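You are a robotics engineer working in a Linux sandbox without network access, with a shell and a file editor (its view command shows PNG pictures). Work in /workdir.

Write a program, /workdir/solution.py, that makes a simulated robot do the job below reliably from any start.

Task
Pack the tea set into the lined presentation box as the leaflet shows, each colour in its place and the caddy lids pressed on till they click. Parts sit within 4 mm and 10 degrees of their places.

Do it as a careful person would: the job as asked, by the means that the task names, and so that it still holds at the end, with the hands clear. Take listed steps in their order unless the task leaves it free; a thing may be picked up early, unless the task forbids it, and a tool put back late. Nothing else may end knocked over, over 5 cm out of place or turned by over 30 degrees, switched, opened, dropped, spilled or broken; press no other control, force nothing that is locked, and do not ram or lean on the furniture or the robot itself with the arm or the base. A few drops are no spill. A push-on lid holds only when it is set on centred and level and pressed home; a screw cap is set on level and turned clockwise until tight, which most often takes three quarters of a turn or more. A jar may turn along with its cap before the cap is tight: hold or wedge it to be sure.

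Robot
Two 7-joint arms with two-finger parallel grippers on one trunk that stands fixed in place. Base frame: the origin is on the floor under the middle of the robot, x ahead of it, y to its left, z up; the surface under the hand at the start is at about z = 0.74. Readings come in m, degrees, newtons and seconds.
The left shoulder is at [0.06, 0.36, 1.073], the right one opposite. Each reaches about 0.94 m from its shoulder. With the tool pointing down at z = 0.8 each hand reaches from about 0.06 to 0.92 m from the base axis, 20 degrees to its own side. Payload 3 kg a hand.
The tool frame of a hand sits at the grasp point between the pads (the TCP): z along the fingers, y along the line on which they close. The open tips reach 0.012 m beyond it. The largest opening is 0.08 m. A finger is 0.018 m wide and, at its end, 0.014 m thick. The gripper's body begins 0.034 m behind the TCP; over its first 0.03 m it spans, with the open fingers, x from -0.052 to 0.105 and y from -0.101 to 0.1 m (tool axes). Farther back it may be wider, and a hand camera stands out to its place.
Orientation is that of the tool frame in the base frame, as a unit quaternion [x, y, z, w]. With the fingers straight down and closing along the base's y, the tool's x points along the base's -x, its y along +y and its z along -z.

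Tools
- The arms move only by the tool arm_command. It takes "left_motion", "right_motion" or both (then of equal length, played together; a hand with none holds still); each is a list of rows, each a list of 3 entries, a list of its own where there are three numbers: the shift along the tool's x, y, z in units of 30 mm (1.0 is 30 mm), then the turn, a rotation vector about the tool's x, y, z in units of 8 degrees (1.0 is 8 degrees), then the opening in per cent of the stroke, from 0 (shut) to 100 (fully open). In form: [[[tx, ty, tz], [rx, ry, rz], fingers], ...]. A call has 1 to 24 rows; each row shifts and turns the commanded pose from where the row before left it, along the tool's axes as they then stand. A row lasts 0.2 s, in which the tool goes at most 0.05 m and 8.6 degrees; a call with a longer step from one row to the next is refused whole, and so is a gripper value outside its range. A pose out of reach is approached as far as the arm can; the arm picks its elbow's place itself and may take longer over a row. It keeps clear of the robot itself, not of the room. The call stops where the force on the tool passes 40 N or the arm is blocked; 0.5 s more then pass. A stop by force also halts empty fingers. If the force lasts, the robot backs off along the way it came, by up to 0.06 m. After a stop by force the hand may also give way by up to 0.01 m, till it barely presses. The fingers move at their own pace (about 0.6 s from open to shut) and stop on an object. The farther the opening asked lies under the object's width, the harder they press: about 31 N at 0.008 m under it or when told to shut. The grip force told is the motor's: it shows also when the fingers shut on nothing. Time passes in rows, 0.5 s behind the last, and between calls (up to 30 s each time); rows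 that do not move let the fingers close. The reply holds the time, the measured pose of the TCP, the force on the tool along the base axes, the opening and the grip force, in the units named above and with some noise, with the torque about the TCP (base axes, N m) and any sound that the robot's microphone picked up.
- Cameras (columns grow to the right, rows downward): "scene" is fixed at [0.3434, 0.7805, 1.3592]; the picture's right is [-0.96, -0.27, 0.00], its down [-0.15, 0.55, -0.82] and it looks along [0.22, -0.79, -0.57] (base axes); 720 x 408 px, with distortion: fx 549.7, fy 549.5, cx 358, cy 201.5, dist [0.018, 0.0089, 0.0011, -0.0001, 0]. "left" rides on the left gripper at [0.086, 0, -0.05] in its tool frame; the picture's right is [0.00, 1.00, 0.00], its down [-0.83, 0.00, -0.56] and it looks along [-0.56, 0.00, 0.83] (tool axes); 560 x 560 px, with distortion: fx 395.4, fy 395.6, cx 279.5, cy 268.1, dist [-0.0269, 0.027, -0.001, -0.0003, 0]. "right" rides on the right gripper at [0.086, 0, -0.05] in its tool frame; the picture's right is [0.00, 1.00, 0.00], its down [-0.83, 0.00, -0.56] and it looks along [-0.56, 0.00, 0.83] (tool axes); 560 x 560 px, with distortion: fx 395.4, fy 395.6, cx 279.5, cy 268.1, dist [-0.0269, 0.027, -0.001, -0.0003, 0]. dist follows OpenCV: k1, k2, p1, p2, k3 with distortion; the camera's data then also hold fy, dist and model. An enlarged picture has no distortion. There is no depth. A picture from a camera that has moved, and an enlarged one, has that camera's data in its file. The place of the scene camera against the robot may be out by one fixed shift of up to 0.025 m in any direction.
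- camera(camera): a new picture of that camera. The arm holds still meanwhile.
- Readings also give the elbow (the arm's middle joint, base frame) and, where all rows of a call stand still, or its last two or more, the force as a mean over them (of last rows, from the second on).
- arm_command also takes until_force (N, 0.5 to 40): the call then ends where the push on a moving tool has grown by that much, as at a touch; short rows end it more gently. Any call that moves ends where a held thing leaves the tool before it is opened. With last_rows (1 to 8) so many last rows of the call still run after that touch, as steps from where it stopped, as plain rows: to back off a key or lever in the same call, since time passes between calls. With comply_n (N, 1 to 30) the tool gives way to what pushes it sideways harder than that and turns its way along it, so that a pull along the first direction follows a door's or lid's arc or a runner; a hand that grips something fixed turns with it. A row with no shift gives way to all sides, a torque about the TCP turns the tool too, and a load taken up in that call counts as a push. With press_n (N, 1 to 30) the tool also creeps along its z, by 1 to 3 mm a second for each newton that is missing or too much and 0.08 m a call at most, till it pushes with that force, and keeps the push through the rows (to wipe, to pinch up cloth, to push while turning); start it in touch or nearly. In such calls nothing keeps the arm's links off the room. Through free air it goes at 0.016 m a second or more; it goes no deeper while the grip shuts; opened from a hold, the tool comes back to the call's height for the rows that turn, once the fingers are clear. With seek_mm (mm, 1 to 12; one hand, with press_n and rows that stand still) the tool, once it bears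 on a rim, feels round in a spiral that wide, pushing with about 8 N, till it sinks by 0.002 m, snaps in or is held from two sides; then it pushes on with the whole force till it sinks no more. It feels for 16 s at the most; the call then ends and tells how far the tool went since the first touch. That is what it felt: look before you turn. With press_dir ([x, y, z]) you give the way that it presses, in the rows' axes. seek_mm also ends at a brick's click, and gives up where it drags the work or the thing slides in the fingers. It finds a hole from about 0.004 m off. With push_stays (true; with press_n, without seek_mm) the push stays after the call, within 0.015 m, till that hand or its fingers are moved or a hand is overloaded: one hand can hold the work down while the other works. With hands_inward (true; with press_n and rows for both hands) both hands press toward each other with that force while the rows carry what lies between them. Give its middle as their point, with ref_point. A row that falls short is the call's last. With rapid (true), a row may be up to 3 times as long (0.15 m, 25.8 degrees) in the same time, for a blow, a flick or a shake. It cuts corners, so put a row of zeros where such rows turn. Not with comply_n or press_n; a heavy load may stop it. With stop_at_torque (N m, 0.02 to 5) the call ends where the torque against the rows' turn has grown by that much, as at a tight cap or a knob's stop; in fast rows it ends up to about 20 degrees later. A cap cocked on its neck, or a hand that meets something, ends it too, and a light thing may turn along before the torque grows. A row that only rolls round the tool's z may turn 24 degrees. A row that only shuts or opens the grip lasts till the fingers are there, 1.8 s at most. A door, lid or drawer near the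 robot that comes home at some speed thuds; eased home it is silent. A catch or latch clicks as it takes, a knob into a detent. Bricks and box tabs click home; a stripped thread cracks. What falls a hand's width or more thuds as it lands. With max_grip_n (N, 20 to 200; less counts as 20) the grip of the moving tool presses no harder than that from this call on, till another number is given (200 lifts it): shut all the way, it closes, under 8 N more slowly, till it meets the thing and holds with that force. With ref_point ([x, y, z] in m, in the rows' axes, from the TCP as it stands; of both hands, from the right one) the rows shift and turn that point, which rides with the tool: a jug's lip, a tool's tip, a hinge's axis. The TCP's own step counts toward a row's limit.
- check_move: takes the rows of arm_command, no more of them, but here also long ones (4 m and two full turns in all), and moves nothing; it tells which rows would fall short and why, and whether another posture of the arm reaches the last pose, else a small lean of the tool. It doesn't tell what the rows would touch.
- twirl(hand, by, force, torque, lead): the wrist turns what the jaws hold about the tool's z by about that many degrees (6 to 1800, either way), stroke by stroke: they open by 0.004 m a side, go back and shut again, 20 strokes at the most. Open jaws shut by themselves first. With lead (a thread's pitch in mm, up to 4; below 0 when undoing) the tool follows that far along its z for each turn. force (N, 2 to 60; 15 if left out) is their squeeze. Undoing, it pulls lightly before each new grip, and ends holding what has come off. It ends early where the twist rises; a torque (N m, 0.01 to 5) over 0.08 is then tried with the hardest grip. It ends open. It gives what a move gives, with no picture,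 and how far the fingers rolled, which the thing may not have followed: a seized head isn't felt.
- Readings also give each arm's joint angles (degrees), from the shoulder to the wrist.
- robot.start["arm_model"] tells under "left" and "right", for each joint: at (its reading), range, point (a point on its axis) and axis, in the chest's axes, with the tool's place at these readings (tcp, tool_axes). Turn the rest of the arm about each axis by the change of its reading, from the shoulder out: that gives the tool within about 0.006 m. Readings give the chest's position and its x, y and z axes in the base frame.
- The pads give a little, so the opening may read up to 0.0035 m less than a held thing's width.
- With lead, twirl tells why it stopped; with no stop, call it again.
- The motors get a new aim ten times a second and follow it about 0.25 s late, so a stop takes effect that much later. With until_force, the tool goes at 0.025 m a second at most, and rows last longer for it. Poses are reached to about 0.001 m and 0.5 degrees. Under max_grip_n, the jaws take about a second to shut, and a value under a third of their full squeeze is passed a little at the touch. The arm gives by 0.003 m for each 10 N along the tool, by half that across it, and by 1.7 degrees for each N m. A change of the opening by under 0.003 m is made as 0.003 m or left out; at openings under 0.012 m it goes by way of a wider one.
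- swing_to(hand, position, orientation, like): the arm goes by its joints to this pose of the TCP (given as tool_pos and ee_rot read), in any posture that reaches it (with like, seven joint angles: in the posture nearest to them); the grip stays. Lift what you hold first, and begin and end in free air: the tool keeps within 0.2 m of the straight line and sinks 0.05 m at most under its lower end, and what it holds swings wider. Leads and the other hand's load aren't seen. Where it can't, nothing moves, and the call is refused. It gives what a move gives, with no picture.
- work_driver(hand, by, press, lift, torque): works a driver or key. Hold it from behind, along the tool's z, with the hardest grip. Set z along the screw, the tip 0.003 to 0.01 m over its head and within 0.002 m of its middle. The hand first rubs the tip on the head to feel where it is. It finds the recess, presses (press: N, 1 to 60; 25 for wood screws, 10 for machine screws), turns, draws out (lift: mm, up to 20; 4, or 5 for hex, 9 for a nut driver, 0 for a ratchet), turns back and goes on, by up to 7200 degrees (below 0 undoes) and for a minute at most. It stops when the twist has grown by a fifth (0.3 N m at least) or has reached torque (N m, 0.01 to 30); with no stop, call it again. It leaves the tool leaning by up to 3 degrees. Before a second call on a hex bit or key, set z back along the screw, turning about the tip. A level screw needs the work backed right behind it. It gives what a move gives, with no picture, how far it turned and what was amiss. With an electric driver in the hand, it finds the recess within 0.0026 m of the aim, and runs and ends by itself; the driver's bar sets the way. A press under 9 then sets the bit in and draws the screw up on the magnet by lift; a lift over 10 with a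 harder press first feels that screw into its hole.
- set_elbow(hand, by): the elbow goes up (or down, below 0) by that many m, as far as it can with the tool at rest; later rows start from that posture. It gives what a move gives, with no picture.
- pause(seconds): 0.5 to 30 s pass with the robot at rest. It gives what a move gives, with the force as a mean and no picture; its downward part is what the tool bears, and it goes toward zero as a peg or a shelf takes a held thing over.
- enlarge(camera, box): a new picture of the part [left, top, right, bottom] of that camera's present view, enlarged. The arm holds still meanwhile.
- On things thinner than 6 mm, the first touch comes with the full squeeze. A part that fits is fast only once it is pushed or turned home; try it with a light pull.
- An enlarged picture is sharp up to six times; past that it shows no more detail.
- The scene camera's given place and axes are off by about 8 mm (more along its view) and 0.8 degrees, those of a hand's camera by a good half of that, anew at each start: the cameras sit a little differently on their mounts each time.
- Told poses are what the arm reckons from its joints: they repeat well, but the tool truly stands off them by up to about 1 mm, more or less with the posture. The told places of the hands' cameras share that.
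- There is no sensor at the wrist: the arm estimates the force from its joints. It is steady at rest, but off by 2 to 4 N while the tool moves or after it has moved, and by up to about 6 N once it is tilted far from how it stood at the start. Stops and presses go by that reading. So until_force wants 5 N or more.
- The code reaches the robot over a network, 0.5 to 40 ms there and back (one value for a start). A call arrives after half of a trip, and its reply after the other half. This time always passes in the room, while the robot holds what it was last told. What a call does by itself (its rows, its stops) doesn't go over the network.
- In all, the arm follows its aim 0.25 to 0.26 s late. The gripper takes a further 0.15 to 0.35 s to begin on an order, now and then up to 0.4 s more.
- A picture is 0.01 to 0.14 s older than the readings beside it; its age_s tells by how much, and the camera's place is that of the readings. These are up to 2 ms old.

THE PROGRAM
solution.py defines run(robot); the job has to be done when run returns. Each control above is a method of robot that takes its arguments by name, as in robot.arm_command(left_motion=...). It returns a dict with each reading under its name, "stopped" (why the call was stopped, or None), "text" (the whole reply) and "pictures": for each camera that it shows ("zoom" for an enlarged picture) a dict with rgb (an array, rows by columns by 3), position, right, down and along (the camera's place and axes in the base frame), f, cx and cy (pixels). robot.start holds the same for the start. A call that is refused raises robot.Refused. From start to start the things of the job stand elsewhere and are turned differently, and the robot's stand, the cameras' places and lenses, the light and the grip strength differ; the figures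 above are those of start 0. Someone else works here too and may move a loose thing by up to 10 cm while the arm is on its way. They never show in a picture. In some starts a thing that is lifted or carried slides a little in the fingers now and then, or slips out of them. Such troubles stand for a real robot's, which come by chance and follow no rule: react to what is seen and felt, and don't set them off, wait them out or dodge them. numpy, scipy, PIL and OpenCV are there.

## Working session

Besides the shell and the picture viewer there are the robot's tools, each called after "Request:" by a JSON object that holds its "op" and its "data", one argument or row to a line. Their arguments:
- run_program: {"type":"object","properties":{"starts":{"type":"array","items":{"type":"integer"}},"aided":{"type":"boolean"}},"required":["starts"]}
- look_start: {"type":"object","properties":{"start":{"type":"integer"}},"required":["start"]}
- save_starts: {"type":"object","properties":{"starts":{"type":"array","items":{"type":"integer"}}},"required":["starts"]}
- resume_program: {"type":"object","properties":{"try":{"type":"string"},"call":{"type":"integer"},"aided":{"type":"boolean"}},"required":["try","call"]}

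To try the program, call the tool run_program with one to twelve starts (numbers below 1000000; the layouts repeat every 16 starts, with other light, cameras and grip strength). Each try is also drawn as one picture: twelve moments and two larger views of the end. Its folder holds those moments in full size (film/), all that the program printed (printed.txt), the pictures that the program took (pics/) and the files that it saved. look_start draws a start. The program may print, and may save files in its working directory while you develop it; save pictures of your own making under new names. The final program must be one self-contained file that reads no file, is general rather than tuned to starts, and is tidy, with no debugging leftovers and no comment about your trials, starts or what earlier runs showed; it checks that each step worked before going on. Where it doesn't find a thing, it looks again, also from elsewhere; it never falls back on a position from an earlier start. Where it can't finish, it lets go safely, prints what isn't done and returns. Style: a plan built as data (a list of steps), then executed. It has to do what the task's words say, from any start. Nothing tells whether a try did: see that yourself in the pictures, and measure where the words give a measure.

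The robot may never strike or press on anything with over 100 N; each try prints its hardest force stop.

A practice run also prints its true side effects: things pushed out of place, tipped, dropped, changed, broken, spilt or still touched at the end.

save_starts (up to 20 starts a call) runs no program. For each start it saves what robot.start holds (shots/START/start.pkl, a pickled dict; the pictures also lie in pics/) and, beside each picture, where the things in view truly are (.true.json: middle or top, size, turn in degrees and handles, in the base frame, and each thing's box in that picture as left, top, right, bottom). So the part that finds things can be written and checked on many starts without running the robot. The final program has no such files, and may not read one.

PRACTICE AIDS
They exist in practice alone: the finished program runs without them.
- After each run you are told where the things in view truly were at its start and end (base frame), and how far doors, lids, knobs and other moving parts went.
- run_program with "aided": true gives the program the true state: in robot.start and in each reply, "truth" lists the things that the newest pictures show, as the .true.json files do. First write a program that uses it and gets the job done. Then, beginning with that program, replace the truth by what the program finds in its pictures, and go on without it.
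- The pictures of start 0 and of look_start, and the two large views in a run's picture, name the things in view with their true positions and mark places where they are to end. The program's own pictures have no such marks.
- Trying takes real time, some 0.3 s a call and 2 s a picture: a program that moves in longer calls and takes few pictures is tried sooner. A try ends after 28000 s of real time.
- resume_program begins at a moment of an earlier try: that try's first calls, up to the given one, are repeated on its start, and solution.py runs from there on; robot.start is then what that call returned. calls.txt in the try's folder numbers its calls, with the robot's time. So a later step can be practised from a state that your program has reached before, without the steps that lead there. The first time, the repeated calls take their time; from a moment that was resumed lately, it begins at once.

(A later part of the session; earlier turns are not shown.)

```bash
cd /workdir; cat src/30_scene.py
```

```text
# ---------------------------------------------------------------------------
# The scene: where everything is
# ---------------------------------------------------------------------------

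TABLE_HEIGHT = 0.74
WORK_AREA = (0.28, -0.56), (1.02, 0.50)
RACK_FLOOR = 5 * MM
RISE = [0, 0, 2 * MM, 0, 0, 0]


class Trouble(Exception):
    """Something did not go as expected; the job looks again and goes on from what it finds."""


class Thing:
    def __init__(self, name, sort, colour=None):
        self.name, self.kind, self.shape, self.colour = name, sort, sort.shape, colour
        self.pose = None        # where it was last seen
        self.lost = True        # it is not there any more, or has not been seen yet
        self.held = False
        self.base = None        # the thing in or on which it sits, once it is packed
        self.clicked = False

    @property
    def place(self):
        return self.pose[:3, 3]

    def skin(self):
        return apply(self.pose, self.shape.skin)


def colour_error(found, expected):
    """About 1 where a colour is too far off to be the expected one."""
    error = np.linalg.norm((found - expected) / [0.6, 0.2 + 0.25 * abs(expected[1]), 0.17])
    return error if np.isfinite(error) else 9.0


def best_turn(sort, pose, views):
    """The pose turned about its own axis so that the part's marks show best."""
    if not sort.marks:
        return pose
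    turns = np.arange(0, 360, 3 if isinstance(sort.shape, Round) else 180)
    poses, answer = pose @ level(0, 0, 0, turns), np.zeros(len(turns))
    for (points, weights), view in itertools.product(sort.marks, views):
        pixels = view.project(points @ poses[:, :3, :3].transpose(0, 2, 1) + pose[:3, 3])
        values, shown = (view.sample(pixels) / view.eye.wood @ weights).mean(1), view.shows(pixels).all(1)
        if shown.any():
            answer += shown * (values - np.median(values[shown])) / np.linalg.norm(view.origin - pose[:3, 3])
    if len(turns) > 2:
        answer = gaussian_filter1d(answer, 1.5, mode="wrap") - gaussian_filter1d(answer, 10, mode="wrap")
    return poses[answer.argmax()]


class Scene:
    def __init__(self):
        self.table = TABLE_HEIGHT
        self.parts = {name: Thing(name, *look) for name, look in PARTS.items()}
        self.box, self.leaflet, self.rack = Thing("box", BOX), Thing("leaflet", LEAFLET), Thing("rack", RACK)
        self.clutter = np.zeros((0, 3))     # the rough outline of whatever else stands about
        self.taken = np.zeros((0, 2))       # places that are not bare table

    def __getitem__(self, name):
        return self.box if name == "box" else self.parts[name]

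    def known(self, but=None):
        things = [self.box, self.leaflet, self.rack, *self.parts.values()]
        return [thing for thing in things if not (thing.lost or thing.held or thing is but)]

    def obstacles(self, but=None):
        return np.vstack([thing.skin() for thing in self.known(but)])

    def over_box(self, points, margin=0.0):
        return (np.abs(apply(inverse(self.box.pose), points)[..., :2]) < BOX.shape.half + margin).all(-1)

    def seat(self, step, poses=None):
        """Where a step's part belongs, with its base where it is or at one of the given poses."""
        x, y, z, turn = step.seat
        base = self[step.base].pose if poses is None else poses[self[step.base]]
        return level(*apply(base, np.array([x, y, z]) * MM), yaw_of(self.box.pose) + turn)

    def move(self, thing, pose):
        """Note a thing's new pose; what sits in it goes along."""
        for rider in self.parts.values():
            if rider.base is thing:
                self.move(rider, pose @ inverse(thing.pose) @ rider.pose)
        thing.pose, thing.lost = pose, False

    # -- measuring a thing whose place is roughly known

    def floor(self, thing, pose):
        """The height below which the outline of a thing at this pose is hidden by what it sits in."""
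        if thing.base not in (None, self.box):
            return thing.base.place[2] + thing.base.shape.height - 2 * MM
        if thing is not self.box and self.over_box(pose[:3, 3]):
            return self.table + Case.LINING + MM
        racked = thing.kind is COASTER and pose[2, 3] > self.table + RACK_FLOOR / 2
        return self.table + RACK.shape.height if racked else 0.0

    def clear_view(self, view, thing, pose):
        """The view without what stands in front of a thing at this pose."""
        view = view.copy()
        distance = np.linalg.norm((pose[:3, 3] - view.origin)[:2])
        for other in self.known(but=thing):
            if other is self.box:
                hides = not self.over_box(pose[:3, 3]) and self.over_box(np.linspace(pose[:3, 3], view.origin)).any()
            elif other in (self.leaflet, self.rack, thing.base):
                hides = False
            else:
                hides = (thing is self.box or other.base is thing
                         or np.linalg.norm((other.place - view.origin)[:2]) < distance)
            if hides:
                skin = other.skin()
                view.blank(skin[skin[:, 2] >= self.floor(other, other.pose) - 2 * MM])
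        return view

    def measure(self, thing, views, freedom, pose=None):
        """Fit a thing near a pose, or turned round there if that fits clearly better. Another's colour scores nothing."""
        pose = thing.pose if pose is None else pose
        views = [self.clear_view(view, thing, pose) for view in views if view.covers(pose, thing.shape.span)]
        match = fit(thing.shape, pose, views, freedom, floor=self.floor(thing, pose))
        turned = best_turn(thing.kind, match.pose, views)
        if abs(wrap(yaw_of(turned) - yaw_of(match.pose))) > 6:
            other = fit(thing.shape, turned, views, freedom, floor=self.floor(thing, pose))
            match = other if other.score > match.score + 0.02 else match
        if thing.colour and match.seen:
            found = tint(views, apply(match.pose, thing.kind.paint))
            errors = [colour_error(found, other.colour) for other in self.parts.values() if other.kind is thing.kind]
            if colour_error(found, thing.colour) > 1.3 and min(errors) < 0.6:
                return match._replace(score=0.0)
        return match

    def remeasure(self, thing, views):
        """Measure a standing part again. Tells whether it was there."""
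        match = self.measure(thing, views, standing(thing.kind, 4 * MM))
        thing.lost = match.score < 0.5 or match.seen < 0.25
        if not thing.lost:
            self.move(thing, match.pose)
        return not thing.lost

    def measure_box(self, views, shift):
        """Measure the box again. Tells whether it may still be there."""
        pose = raised(self.box.pose, self.table - self.box.place[2])
        match = self.measure(self.box, views, on_table(shift, 250 * shift) + [RISE], pose)
        if match.score > 0.6 and match.seen > 0.08:
            self.move(self.box, match.pose)
        return match.score > 0.45 or match.seen < 0.15

    def measure_held(self, thing, view, hold):
        """A held part's pose in the tool's frame, or None. It may have slid and swung between the pads."""
        pose, (x, y, z) = view.tool @ hold, view.tool[:3, :3].T
        spin = np.r_[0, 0, 0, pose[:3, 2]] * (0.06 if isinstance(thing.shape, Round) else 0.02)
        best = None
        for slide, swing in ((2 * MM, 0.04), (7 * MM, 0.25), (12 * MM, 0.5)):
            freedom = [np.r_[slide * x, 0, 0, 0], np.r_[1.2 * MM * y, 0, 0, 0], np.r_[slide * z, 0, 0, 0],
                       np.r_[0, 0, 0, swing * y]] + ([spin] if thing.kind.turns else [])
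            match = fit(thing.shape, pose, [view], freedom, pivot=view.tool[:3, 3])
            if best is None or match.score > best.score + 0.05:
                best = match
            if best.score > 0.85:
                break
        return inverse(view.tool) @ best.pose if best.score > 0.45 else None

    def sits_right(self, step, views):
        """Whether the views show a packed part at its seat; None if they show too little of it."""
        part, seat = self[step.part], self.seat(step)
        start = level(*seat[:3, 3], yaw_of(part.pose))
        match = self.measure(part, views, standing(part.kind, 3 * MM), start)
        higher = self.measure(part, views, standing(part.kind, 3 * MM) + [RISE], raised(start, 3 * MM))
        match = higher if higher.score > match.score + 0.1 and higher.pose[2, 3] > seat[2, 3] else match
        if match.seen < 0.2:
            return None
        if match.score < 0.45:
            return False
        self.move(part, match.pose)
        off = inverse(seat) @ match.pose
        turn = min((abs(wrap(yaw_of(off) - turn)) for turn in part.kind.turns or ()), default=0)
        return bool(np.linalg.norm(off[:2, 3]) < 3.2 * MM and off[2, 3] < 3 * MM and turn < 8)

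    def review(self, views, area):
        """Measure again what the views show, and search the area for what is not where it was."""
        if not self.measure_box(views, 6 * MM):
            self.move(self.box, self.find_box(views).pose)
        loose = [thing for thing in self.parts.values() if thing.base is None and not thing.held]
        for thing in loose:
            if not thing.lost and self.measure(thing, views, standing(thing.kind, MM)).seen > 0.7:
                self.remeasure(thing, views)
        for in_box in (False, True):
            self.search([thing for thing in loose if thing.lost], views, area, in_box)

    # -- searching

    def find_box(self, views):
        chart = Chart(*WORK_AREA, 4 * MM)
        field = edge_field(views, chart, self.table + Case.LINING)
        poses = propose(BOX.shape, field, chart, self.table, 3, np.arange(0, 360, 4))
        matches = [fit(BOX.shape, pose, views, on_table(8 * MM, 2)) for pose in poses]
        best = max(matches, key=lambda match: match.score * min(match.seen, 1), default=None)
        if not best or best.score < 0.2:
            raise Trouble("the box was not found")
        return best

    def find_leaflet(self, views):
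        chart = Chart(*WORK_AREA, 4 * MM)
        poses = propose(LEAFLET.shape, edge_field(views, chart, self.table + 5 * MM), chart, self.table, 12,
                        np.arange(-40, 41, 2))
        freedom = [[8 * MM, 0, 0, 0, 0, 0], [0, 60 * MM, 0, 0, 0, 0], [0, 0, 0, 0, 0, 0.025]]
        matches = [fit(LEAFLET.shape, pose, views, freedom) for pose in poses]
        best = max(matches, key=lambda match: match.score * min(match.seen, 1), default=None)
        if best and best.score > 0.55:
            self.move(self.leaflet, fit(LEAFLET.shape, best.pose, views, on_table(12 * MM, 0.5)).pose)

    def sightings(self, sort, views, chart, fields, foot):
        """Matches of one kind of part standing at this height, each with its colour."""
        top = round(foot + sort.shape.plan[0][0, 2], 3)
        if top not in fields:
            fields[top] = edge_field(views, chart, top)
        yaws = np.arange(0, 180, 4) if isinstance(sort.shape, Angular) else [0]
        for pose in propose(sort.shape, fields[top], chart, foot, 28 if sort is CUP else 14, yaws):
            in_box = self.over_box(pose[:3, 3])
            if in_box != (foot > self.table + RACK_FLOOR + MM):
                continue
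            pose = best_turn(sort, pose, views)
            match = fit(sort.shape, pose, views, standing(sort, 2.5 * MM), floor=in_box * (self.table + Case.LINING))
            if match.score > (0.68 if in_box else 0.5) and match.seen > 0.45:
                yield match, tint(views, apply(match.pose, sort.paint))

    def search(self, things, views, area, in_box=False):
        """Share the best sightings out among lost parts: one spot each, the nearer to where it was, the better."""
        chart, fields, offers = Chart(*area, 1.5 * MM), {}, []
        for sort in {id(thing.kind): thing.kind for thing in things}.values():
            feet = (Case.FLOOR, Case.LINING) if in_box else (0, RACK_FLOOR) if sort is COASTER else (0,)
            for foot in feet:
                for match, colour in self.sightings(sort, views, chart, fields, self.table + foot):
                    offers += [(thing, match, colour) for thing in things if thing.kind is sort]
        spots, best = [], {}
        for thing, match, colour in offers:
            place = match.pose[:3, 3]
            if colour_error(colour, thing.colour) > 1 or any(
                    overlap(other, place) for other in self.known() if other.colour):
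                continue
            away = np.linalg.norm((place - (self.box if thing.pose is None else thing).place)[:2])
            worth = 1 + match.score - 0.3 * colour_error(colour, thing.colour) - 2 * away * (thing.kind is CUP)
            spot = next((k for k, other in enumerate(spots) if np.linalg.norm(other - place[:2]) < 14 * MM), len(spots))
            if spot == len(spots):
                spots.append(place[:2])
            key = things.index(thing), spot
            if worth > best.get(key, (0,))[0]:
                best[key] = worth, match.pose
        table = np.zeros((len(things), len(spots)))
        for key, (worth, _) in best.items():
            table[key] = worth
        for key in zip(*linear_sum_assignment(-table)):
            if key in best:
                self.move(things[key[0]], best[key][1])

    def find_rack(self):
        """The rack lies under the coasters; they are numbered along it."""
        coasters = [thing for thing in self.parts.values() if thing.kind is COASTER and not thing.lost]
        if coasters:
            poses = sorted((thing.pose for thing in coasters), key=lambda pose: pose[:3, 3] @ coasters[0].pose[:3, 0])
            for thing, pose in zip(coasters, poses):
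                thing.pose = pose
            self.move(self.rack, level(*np.mean(poses, 0)[:2, 3], self.table, yaw_of(poses[0])))

    def take_stock(self, views):
        """Calibrate each camera on the box, then find the leaflet, the parts and whatever else stands about."""
        groups = [[view for view in views if view.eye is eye] for eye in dict.fromkeys(view.eye for view in views)]
        poses = []
        for group in groups:
            match = calibrate(group, BOX.shape, self.find_box(group).pose, 0.01)
            if match.score < 0.7:
                raise Trouble("the box was not found")
            poses.append(match.pose)
        if abs(np.mean(poses, 0)[2, 3] - self.table) > 3 * MM:
            self.table = np.mean(poses, 0)[2, 3]
        for group, pose in zip(groups, poses):
            self.move(self.box, calibrate(group, BOX.shape, raised(pose, self.table - pose[2, 3]), 0).pose)
            self.learn_wood(group)
        self.find_leaflet(views)
        self.search(list(self.parts.values()), views, WORK_AREA)
        self.find_rack()
        self.carve(views)

    def learn_wood(self, views):
        """The table's colour in one camera's pictures."""
        grid = np.stack(np.meshgrid(np.arange(0.33, 0.85, 0.02), np.arange(-0.36, 0.38, 0.02), self.table), -1)
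        grid = grid.reshape(-1, 3)[~self.over_box(grid.reshape(-1, 3), 0.03)]
        views[0].eye.wood = np.median(np.vstack([colours(view, grid) for view in views]), 0)

    def carve(self, views):
        """Outline whatever else stands about: the space through which no view sees the bare table."""
        chart = Chart(np.array(WORK_AREA[0]) - 0.06, np.array(WORK_AREA[1]) + 0.04, 6 * MM)
        cells = chart.places(*np.indices(chart.shape))
        explained = cKDTree(self.obstacles()[:, :2]).query(cells, distance_upper_bound=0.02)[0] < 13 * MM
        solid, layers, cross = ~explained, [], cv2.getStructuringElement(cv2.MORPH_CROSS, (3, 3))
        for height in np.arange(0, 0.125, 0.012):
            for view in views:
                flat, seen = view.flatten(chart, self.table + height)
                hue = np.log((flat + 8) / (view.eye.wood + 8)) @ OPPONENT
                glare = (flat[..., 0] > 235) & (flat[..., 2] < flat[..., 0] - 25) & (flat[..., 1] > 190)
                solid = solid & ~(seen & (glare | (np.abs(hue) < [0.9, 0.07, 0.11]).all(2)))
            solid = cv2.morphologyEx(solid.astype(np.uint8), cv2.MORPH_OPEN, cross) > 0
            if not layers:
                self.taken = cells[solid]
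                solid = solid & ~verge(solid)
            wide = cv2.dilate(solid.astype(np.uint8), cross)
            shell = cells[wide > cv2.erode(wide, cross)]
            layers.append(np.c_[shell, np.full(len(shell), self.table + height + 6 * MM)])
        self.clutter = np.vstack(layers)


def verge(solid):
    """The strip of a chart just beyond the table's near and left edges, where nothing stands."""
    rows, columns = np.indices(solid.shape)
    near, left = np.argmax(solid.mean(1) < 0.6), solid.shape[1] - np.argmax(solid.mean(0)[::-1] < 0.6)
    return (rows < near + 2) | ((columns >= left - 2) & (columns < left + 6))


def standing(sort, shift):
    """The freedom of a part that stands upright."""
    return on_table(shift, 5 if sort.turns else 0)


def overlap(thing, place):
    """Whether a sighting at this place is just the known thing."""
    return np.linalg.norm((thing.place - place)[:2]) < (12 if thing.kind is COASTER else 20) * MM
```

```bash
cd /workdir; cat src/40_reach.py src/50_planner.py
```

```text
# ---------------------------------------------------------------------------
# Reach and room: which poses a hand can take, and how it gets from one to another.
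# A stance is a tool pose as (x, y, z, yaw, pitch, roll), with the yaw counted the way the wrist has to turn.
# ---------------------------------------------------------------------------

RELEASE_PLAYS = np.array([12, 6, 2.4]) * MM


def pose_of(stances):
    return frame(attitude(stances[..., 3:]), stances[..., :3])


def between(start, end, stride, turn):
    """Evenly spaced stances after the start, up to the end, no further apart than the stride and the turn."""
    change = end - start
    count = int(max(np.linalg.norm(change[:3]) / stride, np.linalg.norm(change[3:]) / turn)) + 1
    return np.linspace(start, end, count + 1)[1:]


class Arm:
    """The reach of one arm with its elbow up."""
    UPPER, FORE, FLANGE, OFFSET = 0.3266, 0.3928, 0.207, 0.088

    def __init__(self, shoulder):
        self.shoulder, self.side = np.array(shoulder), np.sign(shoulder[1])

    def forearm(self, wrist):
        span = np.linalg.norm(wrist, axis=-1)
        bend = np.arccos(np.clip((span ** 2 + self.FORE ** 2 - self.UPPER ** 2) / (2 * span * self.FORE), -1, 1))
        slope = (np.arcsin(wrist[..., 2] / span) - bend - np.radians(12.1))[..., None]
        return np.cos(slope) * unit(wrist * [1, 1, 0]) + np.sin(slope) * UP

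    def posture(self, tools):
        """The wrist's place as seen from the shoulder, and how far it swings, bends and twists from mid-range."""
        ahead = tools[..., :3, 2]
        flange = tools[..., :3, 3] - self.FLANGE * ahead - self.shoulder
        across = unit(np.cross(ahead, flange * [1, 1, 0]))
        out = np.cross(across, ahead)
        forearm = self.forearm(flange - self.OFFSET * out)
        bend = np.arctan2(dot(forearm, out), dot(forearm, ahead))
        swing = np.arctan2(dot(forearm, across), np.maximum(dot(forearm, out), 0.25))
        twist = np.degrees(np.arctan2(dot(tools[..., :3, 0], across), -dot(tools[..., :3, 0], out)))
        wrist = flange - self.OFFSET * (np.cos(swing)[..., None] * out + np.sin(swing)[..., None] * across)
        return wrist, self.side * np.degrees(swing), np.degrees(bend), wrap(self.side * twist + 45)

    def strain(self, tools):
        """The price of holding these poses; infinite where the arm can't."""
        wrist, swing, bend, twist = self.posture(tools)
        return (np.interp(np.linalg.norm(wrist, axis=-1), [0.2, 0.69, 0.71, 0.7178], [0, 0, 0.6, 2], np.inf, np.inf)
                + np.interp(np.abs(swing), [15, 45], [0, 2], right=np.inf)
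                + np.interp(bend, [-15, 0, 12], [6, 3, 0], left=np.inf)
                + np.interp(np.abs(twist), [159, 161], [0, 0.5], right=np.inf)
                + np.interp(np.abs(twist + swing), [140, 159, 164, 205], [0, 1, 4, 6], right=np.inf)
                + np.interp(self.side * tools[..., 1, 3], [-0.28, -0.1], [1, 0], left=np.inf))

    def stance(self, tools):
        angles = angles_of(tools[..., :3, :3])
        out = tools[..., :3, 3] - self.shoulder
        middle = np.degrees(np.arctan2(out[..., 1], out[..., 0])) - 45 * self.side
        angles[..., 0] = middle + wrap(angles[..., 0] - middle)
        return np.concatenate([tools[..., :3, 3], angles], -1)

    def drawn_in(self, stance, radius):
        """The stance moved toward the shoulder till it is within this radius of it."""
        out = (stance[:3] - self.shoulder)[:2]
        return np.r_[self.shoulder[:2] + out * min(1, radius / np.linalg.norm(out)), stance[2:]]


class Room:
    """What a hand has to keep off: the table, things at given poses, and the clutter, whose outline is only rough."""

    def __init__(self, scene, poses):
        points = np.vstack([np.zeros(3)] + [apply(pose, thing.shape.skin) for thing, pose in poses.items()]) - MM * UP
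        self.table, self.points, self.clutter = scene.table, np.asfortranarray(points), np.asfortranarray(scene.clutter)
        self.tall = cKDTree(self.points[self.points[:, 2] > self.table + 0.035])

    def gap(self, tools, boxes, limit):
        boxes, rise = np.asarray(boxes), tools[:, 2, :3]
        lowest = (rise @ boxes.sum(1).T - np.abs(rise) @ (boxes[:, 1] - boxes[:, 0]).T).min(1) / 2 + tools[:, 2, 3]
        return np.minimum(gaps(self.points, tools, boxes, limit), lowest - self.table + MM)

    def body_gap(self, arm, tools, limit):
        wrist = arm.shoulder + arm.posture(tools)[0]
        return np.minimum(self.gap(tools, HAND_BOXES, limit), self.tall.query(wrist, distance_upper_bound=0.1)[0] - 0.075)

    def rate(self, arm, tools, grasps, letting_go=False):
        """The price of gripping or letting go at each tool pose, and the opening that leaves the most room there."""
        plays, ease = (RELEASE_PLAYS, 1.2 * MM) if letting_go else (grasps.plays, 0)
        price, opening = arm.strain(tools), np.zeros(len(tools))
        live = np.isfinite(price)
        if live.any():
            price[live] += crowding(self.body_gap(arm, tools[live], 7 * MM))
            live = np.isfinite(price)
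        if live.any():
            fingers = [finger_boxes(grasps.width + play) for play in plays]
            room = np.array([self.gap(tools[live], boxes, min(play / 2 + MM, 7 * MM))
                             for boxes, play in zip(fingers, plays)])
            clutter = gaps(self.clutter, tools[live], [*HAND_BOXES, *fingers[0]], 10 * MM)
            price[live] += crowding(room.max(0) + ease) + np.interp(clutter / MM, [-10, 0, 10], [7, 3, 0])
            opening[live] = grasps.width + plays[room.argmax(0)]
        return price, opening

    def route(self, arm, start, goal, boxes, loaded):
        """Stances from one tool pose to another: up, across as low as is safe, and down. The boxes ride along."""
        start, goal = arm.stance(start), arm.stance(goal)
        best, best_price = None, np.inf
        lowest = self.table + 0.06 - (np.vstack([corners(box) for box in boxes]) @ attitude(start[3:])[2]).min()
        for height, (detour, radius), upright in itertools.product(
                (0, 0.02, 0.04, 0.07, 0.11, 0.16, 0.23), enumerate((1.0, 0.76, 0.68, 0.6)), (False, True)):
            price = 8 * height + 0.3 * detour + 0.2 * upright
            if price >= best_price or (upright and loaded):
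                continue
            first, last = (np.r_[end[:2], max(end[2], lowest + height), end[3:]] for end in (start, goal))
            across = [first, arm.drawn_in(first, radius), arm.drawn_in(last, radius), last]
            if upright:
                across[1:3] = [stance * [1, 1, 1, 1, 0, 0] for stance in across[1:3]]
            stances = np.vstack([between(a, b, 0.02, 7) for a, b in zip(across, across[1:])])
            tools = pose_of(stances)
            price += np.minimum(arm.strain(tools).max() / 3, 20) + 20 * (np.abs(arm.stance(tools) - stances).max() > 90)
            if price < best_price:
                gap = min(self.body_gap(arm, tools, 0.02).min(), self.gap(tools, boxes, 0.02).min())
                clutter = gaps(self.clutter, tools, [*HAND_BOXES, *boxes], 0.02).min()
                price += np.interp(gap / MM, [-10, 2, 8, 20], [60, 8, 3, 0]) + np.interp(clutter / MM, [0, 20], [4, 0])
            if price < best_price:
                best, best_price = [start, *across, goal], price
        if best_price > 18:
            raise Trouble("there is no clear way for the hand")
        return best


# ---------------------------------------------------------------------------
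# Choosing the next move
# ---------------------------------------------------------------------------

# A pick is a way to take a part up; if it isn't direct, the part is set down on the table to be taken anew.
Pick = namedtuple("Pick", "price step hand grasps tool hold opening direct", defaults=(False,))
# A put is a way to set the held part down at a pose; it is let go `drop` above that.
Put = namedtuple("Put", "price pose opening drop")

REGRIP_PRICE = 3.0
ANY_TURN = np.arange(0, 360, 10)


def cheapest(options):
    return min((option for option in options if option and np.isfinite(option.price)),
               key=lambda option: option.price, default=None)


class Planner:
    def __init__(self, scene, hands):
        self.scene, self.hands = scene, hands

    def room(self, part=None, packed=(), without=()):
        """The room round a part as it is now, or as it will be once some steps are done."""
        poses = {thing: thing.pose for thing in self.scene.known(but=part) if thing not in without}
        for step in packed:
            if self.scene[step.part] is not part:
                poses[self.scene[step.part]] = self.scene.seat(step, poses)
        return Room(self.scene, poses)

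    def seats(self, step, turns):
        """The poses at which a step's part may be let go, and how far above its seat they are."""
        drops = np.repeat(sorted({0, step.slack * MM}), len(turns))
        return self.scene.seat(step) @ level(0, 0, 0, np.resize(turns, len(drops))), drops

    def rate_picks(self, part, hand, grasps, room):
        tools = part.pose @ grasps.tools
        price, opening = room.rate(hand.arm, tools, grasps)
        live = np.isfinite(price)
        if grasps.rough and live.any():
            bulk = [[part.shape.skin.min(0), part.shape.skin.max(0)]]
            swept = np.minimum(gaps(room.points, (tools @ grasps.holds)[live], bulk, MM),
                               gaps(room.points, tools[live], finger_boxes(grasps.width + grasps.plays[-1] / 2), MM))
            price[live] += np.interp(swept / MM, [-6, 0], [8, 0], left=np.inf)
        return price + grasps.prices + hand.effort(tools), opening

    def rate_seat(self, step, hand, grasps, room):
        """The price of packing the part with each of these grasps."""
        turns = self.scene[step.part].kind.turns
        poses, drops = self.seats(step, turns or (0,))
        prices = np.min([room.rate(hand.arm, raised(pose, drop) @ grasps.tools, grasps, True)[0] + 0.7 * (drop > 0)
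                         for pose, drop in zip(poses, drops)], 0)
        return prices if turns else np.full(len(prices), prices.min())

    def search(self, step, room, onward, limit=np.inf):
        """The cheapest pick below a limit, where onward(hand, grasps, prices) adds the price of what follows."""
        part, best = self.scene[step.part], None
        for grasps, hand in itertools.product(part.kind.grasps, self.hands):
            if grasps.prices.min() >= limit:
                break
            price, opening = self.rate_picks(part, hand, grasps, room)
            if price.min() < limit:
                price = price + onward(hand, grasps, price)
            k = price.argmin()
            if price[k] < limit:
                limit = price[k]
                best = Pick(limit, step, hand, grasps, part.pose @ grasps.tools[k], grasps.holds[k], opening[k])
        return best

    def any_pick(self, step, room):
        return self.search(step, room, lambda *_: 0)

    def direct(self, step):
        room = self.room(self.scene[step.part])
        pick = self.search(step, room, lambda hand, grasps, _:
                           np.inf if grasps.rough else self.rate_seat(step, hand, grasps, room))
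        return pick and pick._replace(direct=True)

    def ideal(self, step):
        """The hand and grasp that will pack a step's part best; the tool is given in the part's frame."""
        part = self.scene[step.part]
        room, best = self.room(part, [other for other in PLAN if other.stage < step.stage]), None
        for grasps, hand in itertools.product(part.kind.grasps, self.hands):
            if not grasps.rough and not (best and grasps.prices.min() >= best.price):
                price = grasps.prices + self.rate_seat(step, hand, grasps, room)
                k = price.argmin()
                best = cheapest([best, Pick(price[k], step, hand, grasps, grasps.tools[k], grasps.holds[k], None)])
        return best

    def relay(self, step, limit=np.inf):
        """The best way to bring a part to where it is easier to take."""
        part, ideal = self.scene[step.part], self.ideal(step)
        extra = REGRIP_PRICE + (ideal.price if ideal else 0)

        def onward(hand, grasps, prices):
            put = self.rest(step, hand, grasps, grasps.holds[prices.argmin()], ideal)
            return np.where(np.arange(len(prices)) == prices.argmin(), put.price if put else np.inf, np.inf)

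        pick = self.search(step, self.room(part), onward, limit - extra)
        return pick and pick._replace(price=pick.price + extra)

    def seat(self, step, hand, grasps, hold):
        """The best way to pack the part that the hand holds; `hold` is the part's pose in the tool's frame."""
        part = self.scene[step.part]
        poses, drops = self.seats(step, part.kind.turns or ANY_TURN)
        if part.kind.turns is None:
            poses = poses @ level(0, 0, 0, wrap(yaw_of(hand.tool @ hold) - yaw_of(poses[0])))
        tools = raised(poses, drops) @ inverse(hold)
        price, opening = self.room(part).rate(hand.arm, tools, grasps, True)
        return cheapest(map(Put, price + 0.7 * (drops > 0) + hand.effort(tools), poses, opening, drops))

    def push(self, step):
        """The best way to press a lid that sits on its caddy."""
        lid, options = self.scene[step.part], []
        room = self.room(lid)
        for pushes, hand in itertools.product(LID_PUSHES, self.hands):
            price = self.rate_picks(lid, hand, pushes, room)[0]
            options.append(Pick(price.min(), step, hand, pushes, lid.pose @ pushes.tools[price.argmin()], None, 0))
        return cheapest(options)

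    def free_spots(self, part, room, hands):
        """Open places on the table, well apart, each with its price."""
        chart = Chart((0.36, -0.36), (0.82, 0.36), 0.015)
        spots = chart.places(*np.indices(chart.shape)).reshape(-1, 2)
        free = cKDTree(np.vstack([room.points[:, :2], self.scene.taken])).query(spots)[0] - part.shape.span
        price = np.interp(free, [0.015, 0.04, 0.08], [3, 0.8, 0], left=np.inf)
        price += np.linalg.norm(spots - part.place[:2], axis=1)
        for hand in hands:
            price += np.interp(np.linalg.norm(spots - hand.arm.shoulder[:2], axis=1), [0.35, 0.48, 0.72, 0.8],
                               [1, 0, 0, 1], right=np.inf)
        while np.isfinite(price.min()):
            spot = spots[price.argmin()]
            yield spot, price.min()
            price[np.linalg.norm(spots - spot, axis=1) < 0.07] = np.inf

    def rest(self, step, hand, grasps, hold, ideal):
        """The best way to set the held part down on the table, so that its ideal grasp can take it from there."""
        part, best = self.scene[step.part], None
        room = self.room(part)
        spots = self.free_spots(part, room, [hand, ideal.hand] if ideal else [hand])
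        for spot, spot_price in itertools.islice(spots, 10):
            if best and spot_price >= best.price - 0.3:
                break
            poses = level(*spot, self.scene.table, ANY_TURN)
            price, opening = room.rate(hand.arm, poses @ inverse(hold), grasps, True)
            if ideal:
                onward = room.rate(ideal.hand.arm, poses @ ideal.tool, ideal.grasps)[0]
                price += onward if part.kind.turns else onward.min()
            price += spot_price + np.abs(wrap(ANY_TURN - yaw_of(part.pose))) / 600
            best = cheapest([best, *map(Put, price, poses, opening, itertools.repeat(0))])
        return best

    def early(self, stage):
        """A pick that fetches a later part now, because the packed box would be in the way of the hand by then."""
        for step in PLAN:
            part = self.scene[step.part]
            if step.stage > stage and part.base is None and not part.lost:
                then = self.any_pick(step, self.room(part, [other for other in PLAN if other.stage <= step.stage]))
                if not then or then.price > 7:
                    now = self.any_pick(step, self.room(part))
                    pick = now and (not then or now.price < then.price - 2) and self.relay(step)
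                    if pick:
                        return pick
        return None

    def unblock(self, step):
        """A pick that takes away a loose part which is in the way of the hand."""
        part = self.scene[step.part]
        loose = {self.scene[other.part]: other for other in PLAN if other is not step
                 and not self.scene[other.part].lost and self.scene[other.part].base is None}
        pick = self.any_pick(step, self.room(part, without=loose))
        for thing, other in loose.items() if pick else ():
            if gaps(thing.skin(), pick.tool[None], [*HAND_BOXES, *finger_boxes(pick.opening)], 7 * MM) < 4 * MM:
                away = self.relay(other)
                if away:
                    return away
        return None

    def choose(self, steps):
        """The pick that gets on best with these steps: the first that is easy, or else the least hard."""
        options = []
        for step in steps:
            pick = self.direct(step)
            if not pick or pick.price > REGRIP_PRICE + 1:
                pick = self.relay(step, pick.price if pick else np.inf) or pick
            if pick and pick.price < 7:
                return pick
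            options.append(pick)
        return cheapest(options) or next(filter(None, map(self.unblock, steps)), None)
```

```bash
cd /workdir; cat src/60_hand.py src/70_job.py
```

```text
# ---------------------------------------------------------------------------
# A hand: its moves, its grip and its camera
# ---------------------------------------------------------------------------

FULL_OPENING = WIDEST * MM
CAMERA_PLACE, CAMERA_SQUINT = np.array([86, 0, -50]) * MM, 34.2
TOUCH_N = 7

# grasps: the family of grasps that holds the part;  hold: the part's pose in the tool's frame
Load = namedtuple("Load", "step part grasps hold")


class Hand:
    def __init__(self, robot, name):
        self.robot, self.name, self.eye, self.load = robot, name, Eye(), None
        self.arm = Arm(np.add(robot.start["chest position"], robot.start["arm_model"][name]["point"][0]))
        self.home = pose_of(np.array([0.38, 0.47 * self.arm.side, 1.08, 0, 0, 0]))
        self.opening, self.heard = FULL_OPENING, ""
        self.read(robot.start)

    def read(self, reply):
        self.tool = frame(Rotation.from_quat(reply[self.name + "_ee_rot"]).as_matrix(), reply[self.name + "_tool_pos"])
        self.width, self.elbow = reply[self.name + "_grip_width"], np.array(reply[self.name + "_elbow"])
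        self.heard += reply.get("heard") or ""

    def near(self, tool, distance, angle):
        change = inverse(self.tool) @ tool
        return (np.linalg.norm(change[:3, 3]) < distance
                and np.degrees(Rotation.from_matrix(change[:3, :3]).magnitude()) < angle)

    def effort(self, tools):
        """A small price for going to each pose, so that of equal choices the nearest one wins."""
        change = self.arm.stance(tools) - self.arm.stance(self.tool)
        way, turn = np.linalg.norm(change[..., :2], axis=-1), np.linalg.norm(change[..., 3:], axis=-1)
        return way + turn / 500 + 0.4 * ((way > 0.01) | (turn > 4))

    def holding(self):
        grasps = self.load.grasps
        return max(MM, grasps.width - 5 * MM) < self.width < grasps.width + (12 if grasps.rough else 4) * MM

    def clicked(self):
        return "snap" in self.heard or "click" in self.heard

    def boxes(self):
        """The fingers and their load, in the tool's frame."""
        if not self.load:
            return finger_boxes(max(self.width, self.opening))
        skin = apply(self.load.hold, self.load.part.shape.skin)
        return np.vstack([finger_boxes(self.width), [[skin.min(0), skin.max(0)]]])

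    def raise_elbow(self):
        """Bring the elbow back up if it has swung out to one side."""
        wrist, elbow = self.arm.posture(self.tool)[0], self.elbow - self.arm.shoulder
        side = unit(np.cross(UP, wrist))
        if abs(elbow @ side) > 0.5 * elbow @ np.cross(unit(wrist), side):
            with contextlib.suppress(self.robot.Refused):
                self.read(self.robot.set_elbow(hand=self.name, by=0.3))

    def play(self, poses, **options):
        """Go through these poses, a row each. Tells whether the arm was stopped on the way."""
        steps = inverse(np.vstack([[self.tool], poses[:-1]])) @ poses
        turns = np.degrees(Rotation.from_matrix(steps[:, :3, :3]).as_rotvec())
        fingers = float(min(100, 100 * self.opening / FULL_OPENING))
        rows = [[(step[:3, 3] / 0.03).tolist(), (turn / 8).tolist(), fingers] for step, turn in zip(steps, turns)]
        for first in range(0, len(rows), 24):
            try:
                reply = self.robot.arm_command(**{self.name + "_motion": rows[first:first + 24]}, **options)
            except self.robot.Refused as refusal:
                raise Trouble(f"a move was refused: {refusal}") from refusal
            self.read(reply)
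            if self.load and not self.holding():
                raise Trouble(f"the {self.load.part.name} slipped out of the fingers")
            if reply["stopped"]:
                return True
        return False

    def follow(self, stances, stride=0.045):
        """Go through free air by way of these stances, with a short rest at each, and make sure of the arrival."""
        goal = pose_of(stances[-1])
        for _ in range(3):
            way = [self.arm.stance(self.tool)]
            for stance in stances:
                if np.abs((stance - way[-1]) / [MM, MM, MM, 1, 1, 1]).max() > 1:
                    way += [*between(way[-1], stance, stride, 7.2), stance]
            if self.play(pose_of(np.array(way[1:] + way[-1:]))):
                raise Trouble("the hand met something on its way")
            if self.near(goal, 3 * MM, 1.5):
                return
            if not self.near(goal, 0.05, 20):
                break
            stances = stances[-1:]
        raise Trouble("the hand did not get to where it was sent")

    def lift(self, height, stride=0.012):
        self.follow([self.arm.stance(raised(self.tool, height))], stride)

    def slide(self, poses, stride, force=TOUCH_N):
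        """Go gently through these poses till something is felt. Tells whether something was."""
        stances = self.arm.stance(np.array([self.tool, *poses]))
        way = np.vstack([between(a, b, stride, 2) for a, b in zip(stances, stances[1:])])
        return self.play(pose_of(way), until_force=force)

    def lower(self, tool, stride):
        """Get right above a pose and go down to it. Tells whether something was felt on the way."""
        return self.slide([raised(tool, max(0, self.tool[2, 3] - tool[2, 3] - MM)), tool], stride)

    def feel_in(self):
        """Feel round for the hole on whose rim the load has caught."""
        self.play(self.tool[None], press_n=9, seek_mm=4, press_dir=(-self.tool[2, :3]).tolist())

    def grip(self, opening):
        self.opening = opening
        self.play(self.tool[None])

    def look(self):
        """A picture, taken once the arm has come to rest."""
        picture = self.robot.camera(camera=self.name)["pictures"][self.name]
        return View(picture, self.eye, self.tool, self.width)

    def viewpoint(self, target, distance, yaw, elevation):
        """The tool pose from which the camera looks down at a target; the yaw counts toward the arm's own side."""
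        rotation = attitude([yaw * self.arm.side, 90 - elevation - CAMERA_SQUINT, 0])
        along = turn_matrix([0, -CAMERA_SQUINT, 0])[:, 2]
        return frame(rotation, target - rotation @ (CAMERA_PLACE + distance * along))


# ---------------------------------------------------------------------------
# The job
# ---------------------------------------------------------------------------

# Each hand's views of the table: (x, y toward its own side, distance, yaw, elevation)
SURVEY = [(0.45, 0.24, 0.42, 0, 80), (0.78, 0.27, 0.45, 0, 62), (0.76, 0.03, 0.46, -25, 60),
          (0.50, 0.00, 0.40, -70, 75), (0.80, 0.02, 0.40, -185, 88), (0.82, 0.32, 0.40, -170, 88)]
# Views of one place: (yaw, elevation)
GLANCES = [(0, 75), (-75, 75), (-165, 85), (0, 58), (40, 65), (-40, 62), (-120, 80), (-25, 48), (25, 48)]

HOVER = 70 * MM         # a part is looked at from this far above its grasp
POISE = 28 * MM         # and, with its seat, from this far above where the two first touch
CLICK_N = 28
TRIES = 7


class Job:
    def __init__(self, robot):
        self.hands = [Hand(robot, "left"), Hand(robot, "right")]
        self.scene = Scene()
        self.planner = Planner(self.scene, self.hands)
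        self.setbacks = dict.fromkeys(PLAN, 0)

    # -- getting about and looking

    def go(self, hand, tool):
        hand.raise_elbow()
        hand.follow(self.planner.room().route(hand.arm, hand.tool, tool, hand.boxes(), bool(hand.load)))

    def park(self, hand):
        if not hand.near(hand.home, 0.02, 10):
            self.go(hand, hand.home)

    def travel(self, hand, tool):
        """Take one hand somewhere, with the other out of its way."""
        self.park(self.hands[1 - self.hands.index(hand)])
        self.go(hand, tool)

    def view_from(self, hand, tool):
        self.travel(hand, tool)
        view = hand.look()
        if hand.load:
            view.blank(apply(hand.tool, corners(hand.boxes()[-1], 4 * MM)))
        return view

    def survey(self, shift=0.0):
        views = []
        for hand in self.hands:
            hand.opening = FULL_OPENING
            views += [self.view_from(hand, hand.viewpoint([x + shift, y * hand.arm.side, self.scene.table], *angle))
                      for x, y, *angle in SURVEY]
        return views

    def glance(self, place, count, hand=None):
        """A few views of one place, from different sides."""
        hand = hand or min(self.hands, key=lambda hand: np.linalg.norm(hand.arm.shoulder - place))
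        hand.opening = hand.opening if hand.load else FULL_OPENING
        tools = np.array([hand.viewpoint([*place[:2], self.scene.table], 0.33, *angle) for angle in GLANCES])
        price = hand.arm.strain(tools) + 9 * (self.planner.room().body_gap(hand.arm, tools, 0.03) < 0.02)
        return [self.view_from(hand, tool) for tool in tools[price < 3][:count]]

    def take_stock(self):
        for shift in (0.0, -0.04, 0.02):
            try:
                return self.scene.take_stock(self.survey(shift))
            except Trouble as trouble:
                print(f"{trouble}; looking again")
        raise Trouble("the table could not be made out")

    def find(self, part):
        """Look for a part round where it last was, and failing that, all over the table."""
        if part.pose is not None:
            self.scene.review(self.glance(part.place, 3), (part.place[:2] - 0.17, part.place[:2] + 0.17))
        if part.lost:
            self.scene.review(self.survey(-0.02), WORK_AREA)
        if part.lost:
            raise Trouble(f"the {part.name} was not found")

    # -- taking a part up

    def approach(self, pick):
        """Look at the part from above its grasp and choose the grasp again, till the choice stands."""
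        part = self.scene[pick.step.part]
        for _ in range(3):
            hand, hand.opening = pick.hand, pick.opening
            if not self.scene.remeasure(part, [self.view_from(hand, raised(pick.tool, HOVER))]):
                raise Trouble(f"the {part.name} is not where it was")
            again = self.planner.direct(pick.step) if pick.direct else self.planner.relay(pick.step)
            if not again or again.price > pick.price + REGRIP_PRICE:
                break
            pick = again
            if pick.hand is hand and hand.near(raised(pick.tool, HOVER), 15 * MM, 12):
                return pick
        raise Trouble(f"the {part.name} needs another grasp")

    def take(self, pick):
        hand, part = pick.hand, self.scene[pick.step.part]
        if abs(pick.opening - hand.opening) > MM:
            hand.grip(pick.opening)
        if hand.lower(raised(pick.tool, 26 * MM), 5 * MM) or hand.lower(pick.tool, 3 * MM):
            if hand.tool[2, 3] > pick.tool[2, 3] + 2 * MM:
                part.lost = True
                raise Trouble(f"the hand met something above the {part.name}")
        hand.grip(0)
        hand.load = Load(pick.step, part, pick.grasps, pick.hold)
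        if not hand.holding():
            hand.load, part.lost = None, True
            hand.grip(pick.opening)
            raise Trouble(f"the {part.name} was not gripped")
        part.held = True
        hand.lift(0.03)

    # -- setting it down

    def let_go(self, hand, opening, pose):
        part, hand.load = hand.load.part, None
        part.held = False
        self.scene.move(part, pose)
        hand.grip(opening)
        hand.lift(HOVER)

    def sight_load(self, hand):
        """Measure how the hand holds its part. Gives the picture without the part, or None if it wasn't made out."""
        view, part = hand.look(), hand.load.part
        hold = self.scene.measure_held(part, view, hand.load.hold)
        if hold is None:
            return None
        hand.load = hand.load._replace(hold=hold)
        view.blank(apply(hand.tool @ hold, part.shape.skin * 1.04))
        return view

    def set_aside(self, hand):
        """Stand the held part on a free spot of the table, or else back where it came from."""
        if not hand.load.grasps.rough:
            self.sight_load(hand)
        step, part, grasps, hold = hand.load
        for tries_left in (3, 2, 1, 0):
            put = tries_left and self.planner.rest(step, hand, grasps, hold, self.planner.ideal(step))
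            put = put or Put(0, part.pose, grasps.width + grasps.plays[-1], 0)
            tool = put.pose @ inverse(hold)
            self.travel(hand, raised(tool, 0.05))
            if not hand.lower(raised(tool, 14 * MM), 5 * MM) or not tries_left:
                hand.lower(raised(tool, -5 * MM), 2.5 * MM)
                return self.let_go(hand, put.opening, put.pose)
            self.scene.taken = np.vstack([self.scene.taken, put.pose[:2, 3]])
            hand.lift(0.04)

    def sight_base(self, hand, view):
        """Measure what the held part goes into. Tells whether it was where it had been."""
        base = self.scene[hand.load.step.base]
        if base is self.scene.box:
            return self.scene.measure_box([view], 2 * MM) or self.scene.measure_box([view], 10 * MM)
        match = self.scene.measure(base, [view], standing(base.kind, 3 * MM) + [RISE])
        if match.score > 0.5:
            self.scene.move(base, match.pose)
        return match.score > 0.5

    def insert(self, hand, put, feel):
        """Lower the held part into its seat, feeling for that if it catches. Tells whether it went in."""
        step, seat = hand.load.step, put.pose @ inverse(hand.load.hold)

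        def caught():
            return hand.tool[2, 3] - seat[2, 3] > max(put.drop + 2.5 * MM, min(4, 0.4 * step.entry) * MM)

        if hand.lower(raised(seat, (step.entry + 6) * MM), 5 * MM):
            return False
        hand.lower(raised(seat, put.drop or -2.5 * MM), 2 * MM)
        if caught() and feel:
            hand.feel_in()
        return not caught()

    def pack(self, hand):
        step, part, grasps, _ = hand.load
        misses = 0

        def poise():
            put = self.planner.seat(step, hand, grasps, hand.load.hold)
            return put, put and raised(put.pose, step.entry * MM + POISE) @ inverse(hand.load.hold)

        for _ in range(5):
            put, above = poise()
            if not put or misses == 3:
                break
            self.travel(hand, above)
            view = self.sight_load(hand)
            if not view:
                break
            if not self.sight_base(hand, view):
                self.scene.review(self.glance(self.scene.box.place, 2, hand), WORK_AREA)
            put, above = poise()
            if put and hand.near(above, 8 * MM, 5):
                if self.insert(hand, put, feel=misses > 0 or step.click):
                    self.let_go(hand, put.opening, put.pose)
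                    part.base = self.scene[step.base]
                    return self.confirm(step, [hand.look()])
                misses += 1
                hand.lift(above[2, 3] - hand.tool[2, 3])
        raise Trouble(f"the {part.name} did not go in")

    def confirm(self, step, views):
        """Make sure that a packed part sits at its seat, with more views if these leave a doubt."""
        part = self.scene[step.part]
        if self.scene.sits_right(step, views):
            return
        views = self.glance(part.place, 3)
        self.scene.measure_box(views, 6 * MM)
        if self.scene.sits_right(step, views) is False:
            part.base = None
            self.scene.remeasure(part, views)
            raise Trouble(f"the {part.name} does not sit right")

    def press(self, step):
        """Press a lid that sits on its caddy with the shut fingers, till it clicks."""
        lid, push = self.scene[step.part], self.planner.push(step)
        if not push:
            raise Trouble(f"there is no way to press the {lid.name}")
        hand, hand.opening, hand.heard = push.hand, 0, ""
        self.travel(hand, raised(push.tool, 0.03))
        hand.lower(raised(push.tool, 4 * MM), 5 * MM)
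        hand.slide([raised(push.tool, -CLICK_N * 0.65 * MM)], MM, CLICK_N)
        lid.clicked = hand.clicked()
        hand.lift(HOVER)
        self.confirm(step, [hand.look()])
        if not lid.clicked:
            raise Trouble(f"the {lid.name} did not click")

    # -- working through the plan

    def free(self, hand):
        """Raise a hand clear of the things, and rid it of its load."""
        if hand.load and not hand.holding():
            part, pose, hand.load = hand.load.part, hand.tool @ hand.load.hold, None
            part.pose, part.lost, part.held = level(*pose[:2, 3], self.scene.table), True, False
        if hand.tool[2, 3] < self.scene.table + 0.1:
            hand.lift(self.scene.table + 0.12 - hand.tool[2, 3])
        if hand.load:
            self.set_aside(hand)

    def attempt(self, task, *arguments):
        """Do a task, and tell whether that went well. After a setback both hands are made free again."""
        tasks = [lambda: task(*arguments)] + 3 * [lambda: [self.free(hand) for hand in self.hands]]
        for number, action in enumerate(tasks):
            try:
                action()
                return number == 0
            except Trouble as trouble:
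                print(trouble)
        return False

    def done(self, step):
        part = self.scene[step.part]
        return part.base is not None and (part.clicked or not step.click)

    def due(self, stage):
        """The steps of a stage that are not done, can be done, and have not been given up."""
        return [step for step in PLAN if step.stage == stage and not self.done(step)
                and (step.base == "box" or self.scene[step.base].base) and self.setbacks[step] < TRIES]

    def carry_out(self, pick):
        pick = self.approach(pick)
        self.take(pick)
        if pick.direct:
            self.pack(pick.hand)
        else:
            self.set_aside(pick.hand)

    def try_pick(self, pick, step):
        went_well = self.attempt(self.carry_out, pick)
        self.setbacks[step] += 0.5 * (not pick.direct) if went_well else 1

    def work(self, stage):
        """Pack the parts of one stage, after fetching those of later stages that it would shut in."""
        while (pick := self.planner.early(stage)) and self.setbacks[pick.step] < 2:
            self.try_pick(pick, pick.step)
        while steps := self.due(stage):
            if step := next((step for step in steps if self.scene[step.part].base), None):
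                self.setbacks[step] += 2 * (not self.attempt(self.press, step))
            elif step := next((step for step in steps if self.scene[step.part].lost), None):
                self.setbacks[step] += 0.25 if self.attempt(self.find, self.scene[step.part]) else TRIES / 3
            elif pick := self.planner.choose(steps):
                self.try_pick(pick, pick.step if pick.step in steps else steps[0])
            else:
                print(f"there is no way to take the {steps[0].part}")
                self.setbacks[steps[0]] += TRIES / 2
                self.scene[steps[0].part].lost = True

    def inspect(self):
        """Look the box over. Tells whether all that was packed still sits right."""
        views = self.glance(self.scene.box.place, 3)
        self.scene.review(views, WORK_AREA)
        covered = [part.base for part in self.scene.parts.values()]
        return all([self.attempt(self.confirm, step, views) for step in PLAN
                    if self.scene[step.part].base and self.scene[step.part] not in covered])

    def execute(self):
        self.take_stock()
        for _ in range(3):
            for stage in sorted({step.stage for step in PLAN}):
                self.work(stage)
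            if self.inspect():
                break

    def withdraw(self):
        for hand in self.hands:
            hand.opening = FULL_OPENING
            self.park(hand)


def run(robot):
    job = Job(robot)
    job.attempt(job.execute)
    job.attempt(job.withdraw)
    left = [step.part for step in PLAN if not job.done(step)]
    print("Not done: " + ", ".join(left) if left else "The tea set is packed.")
```

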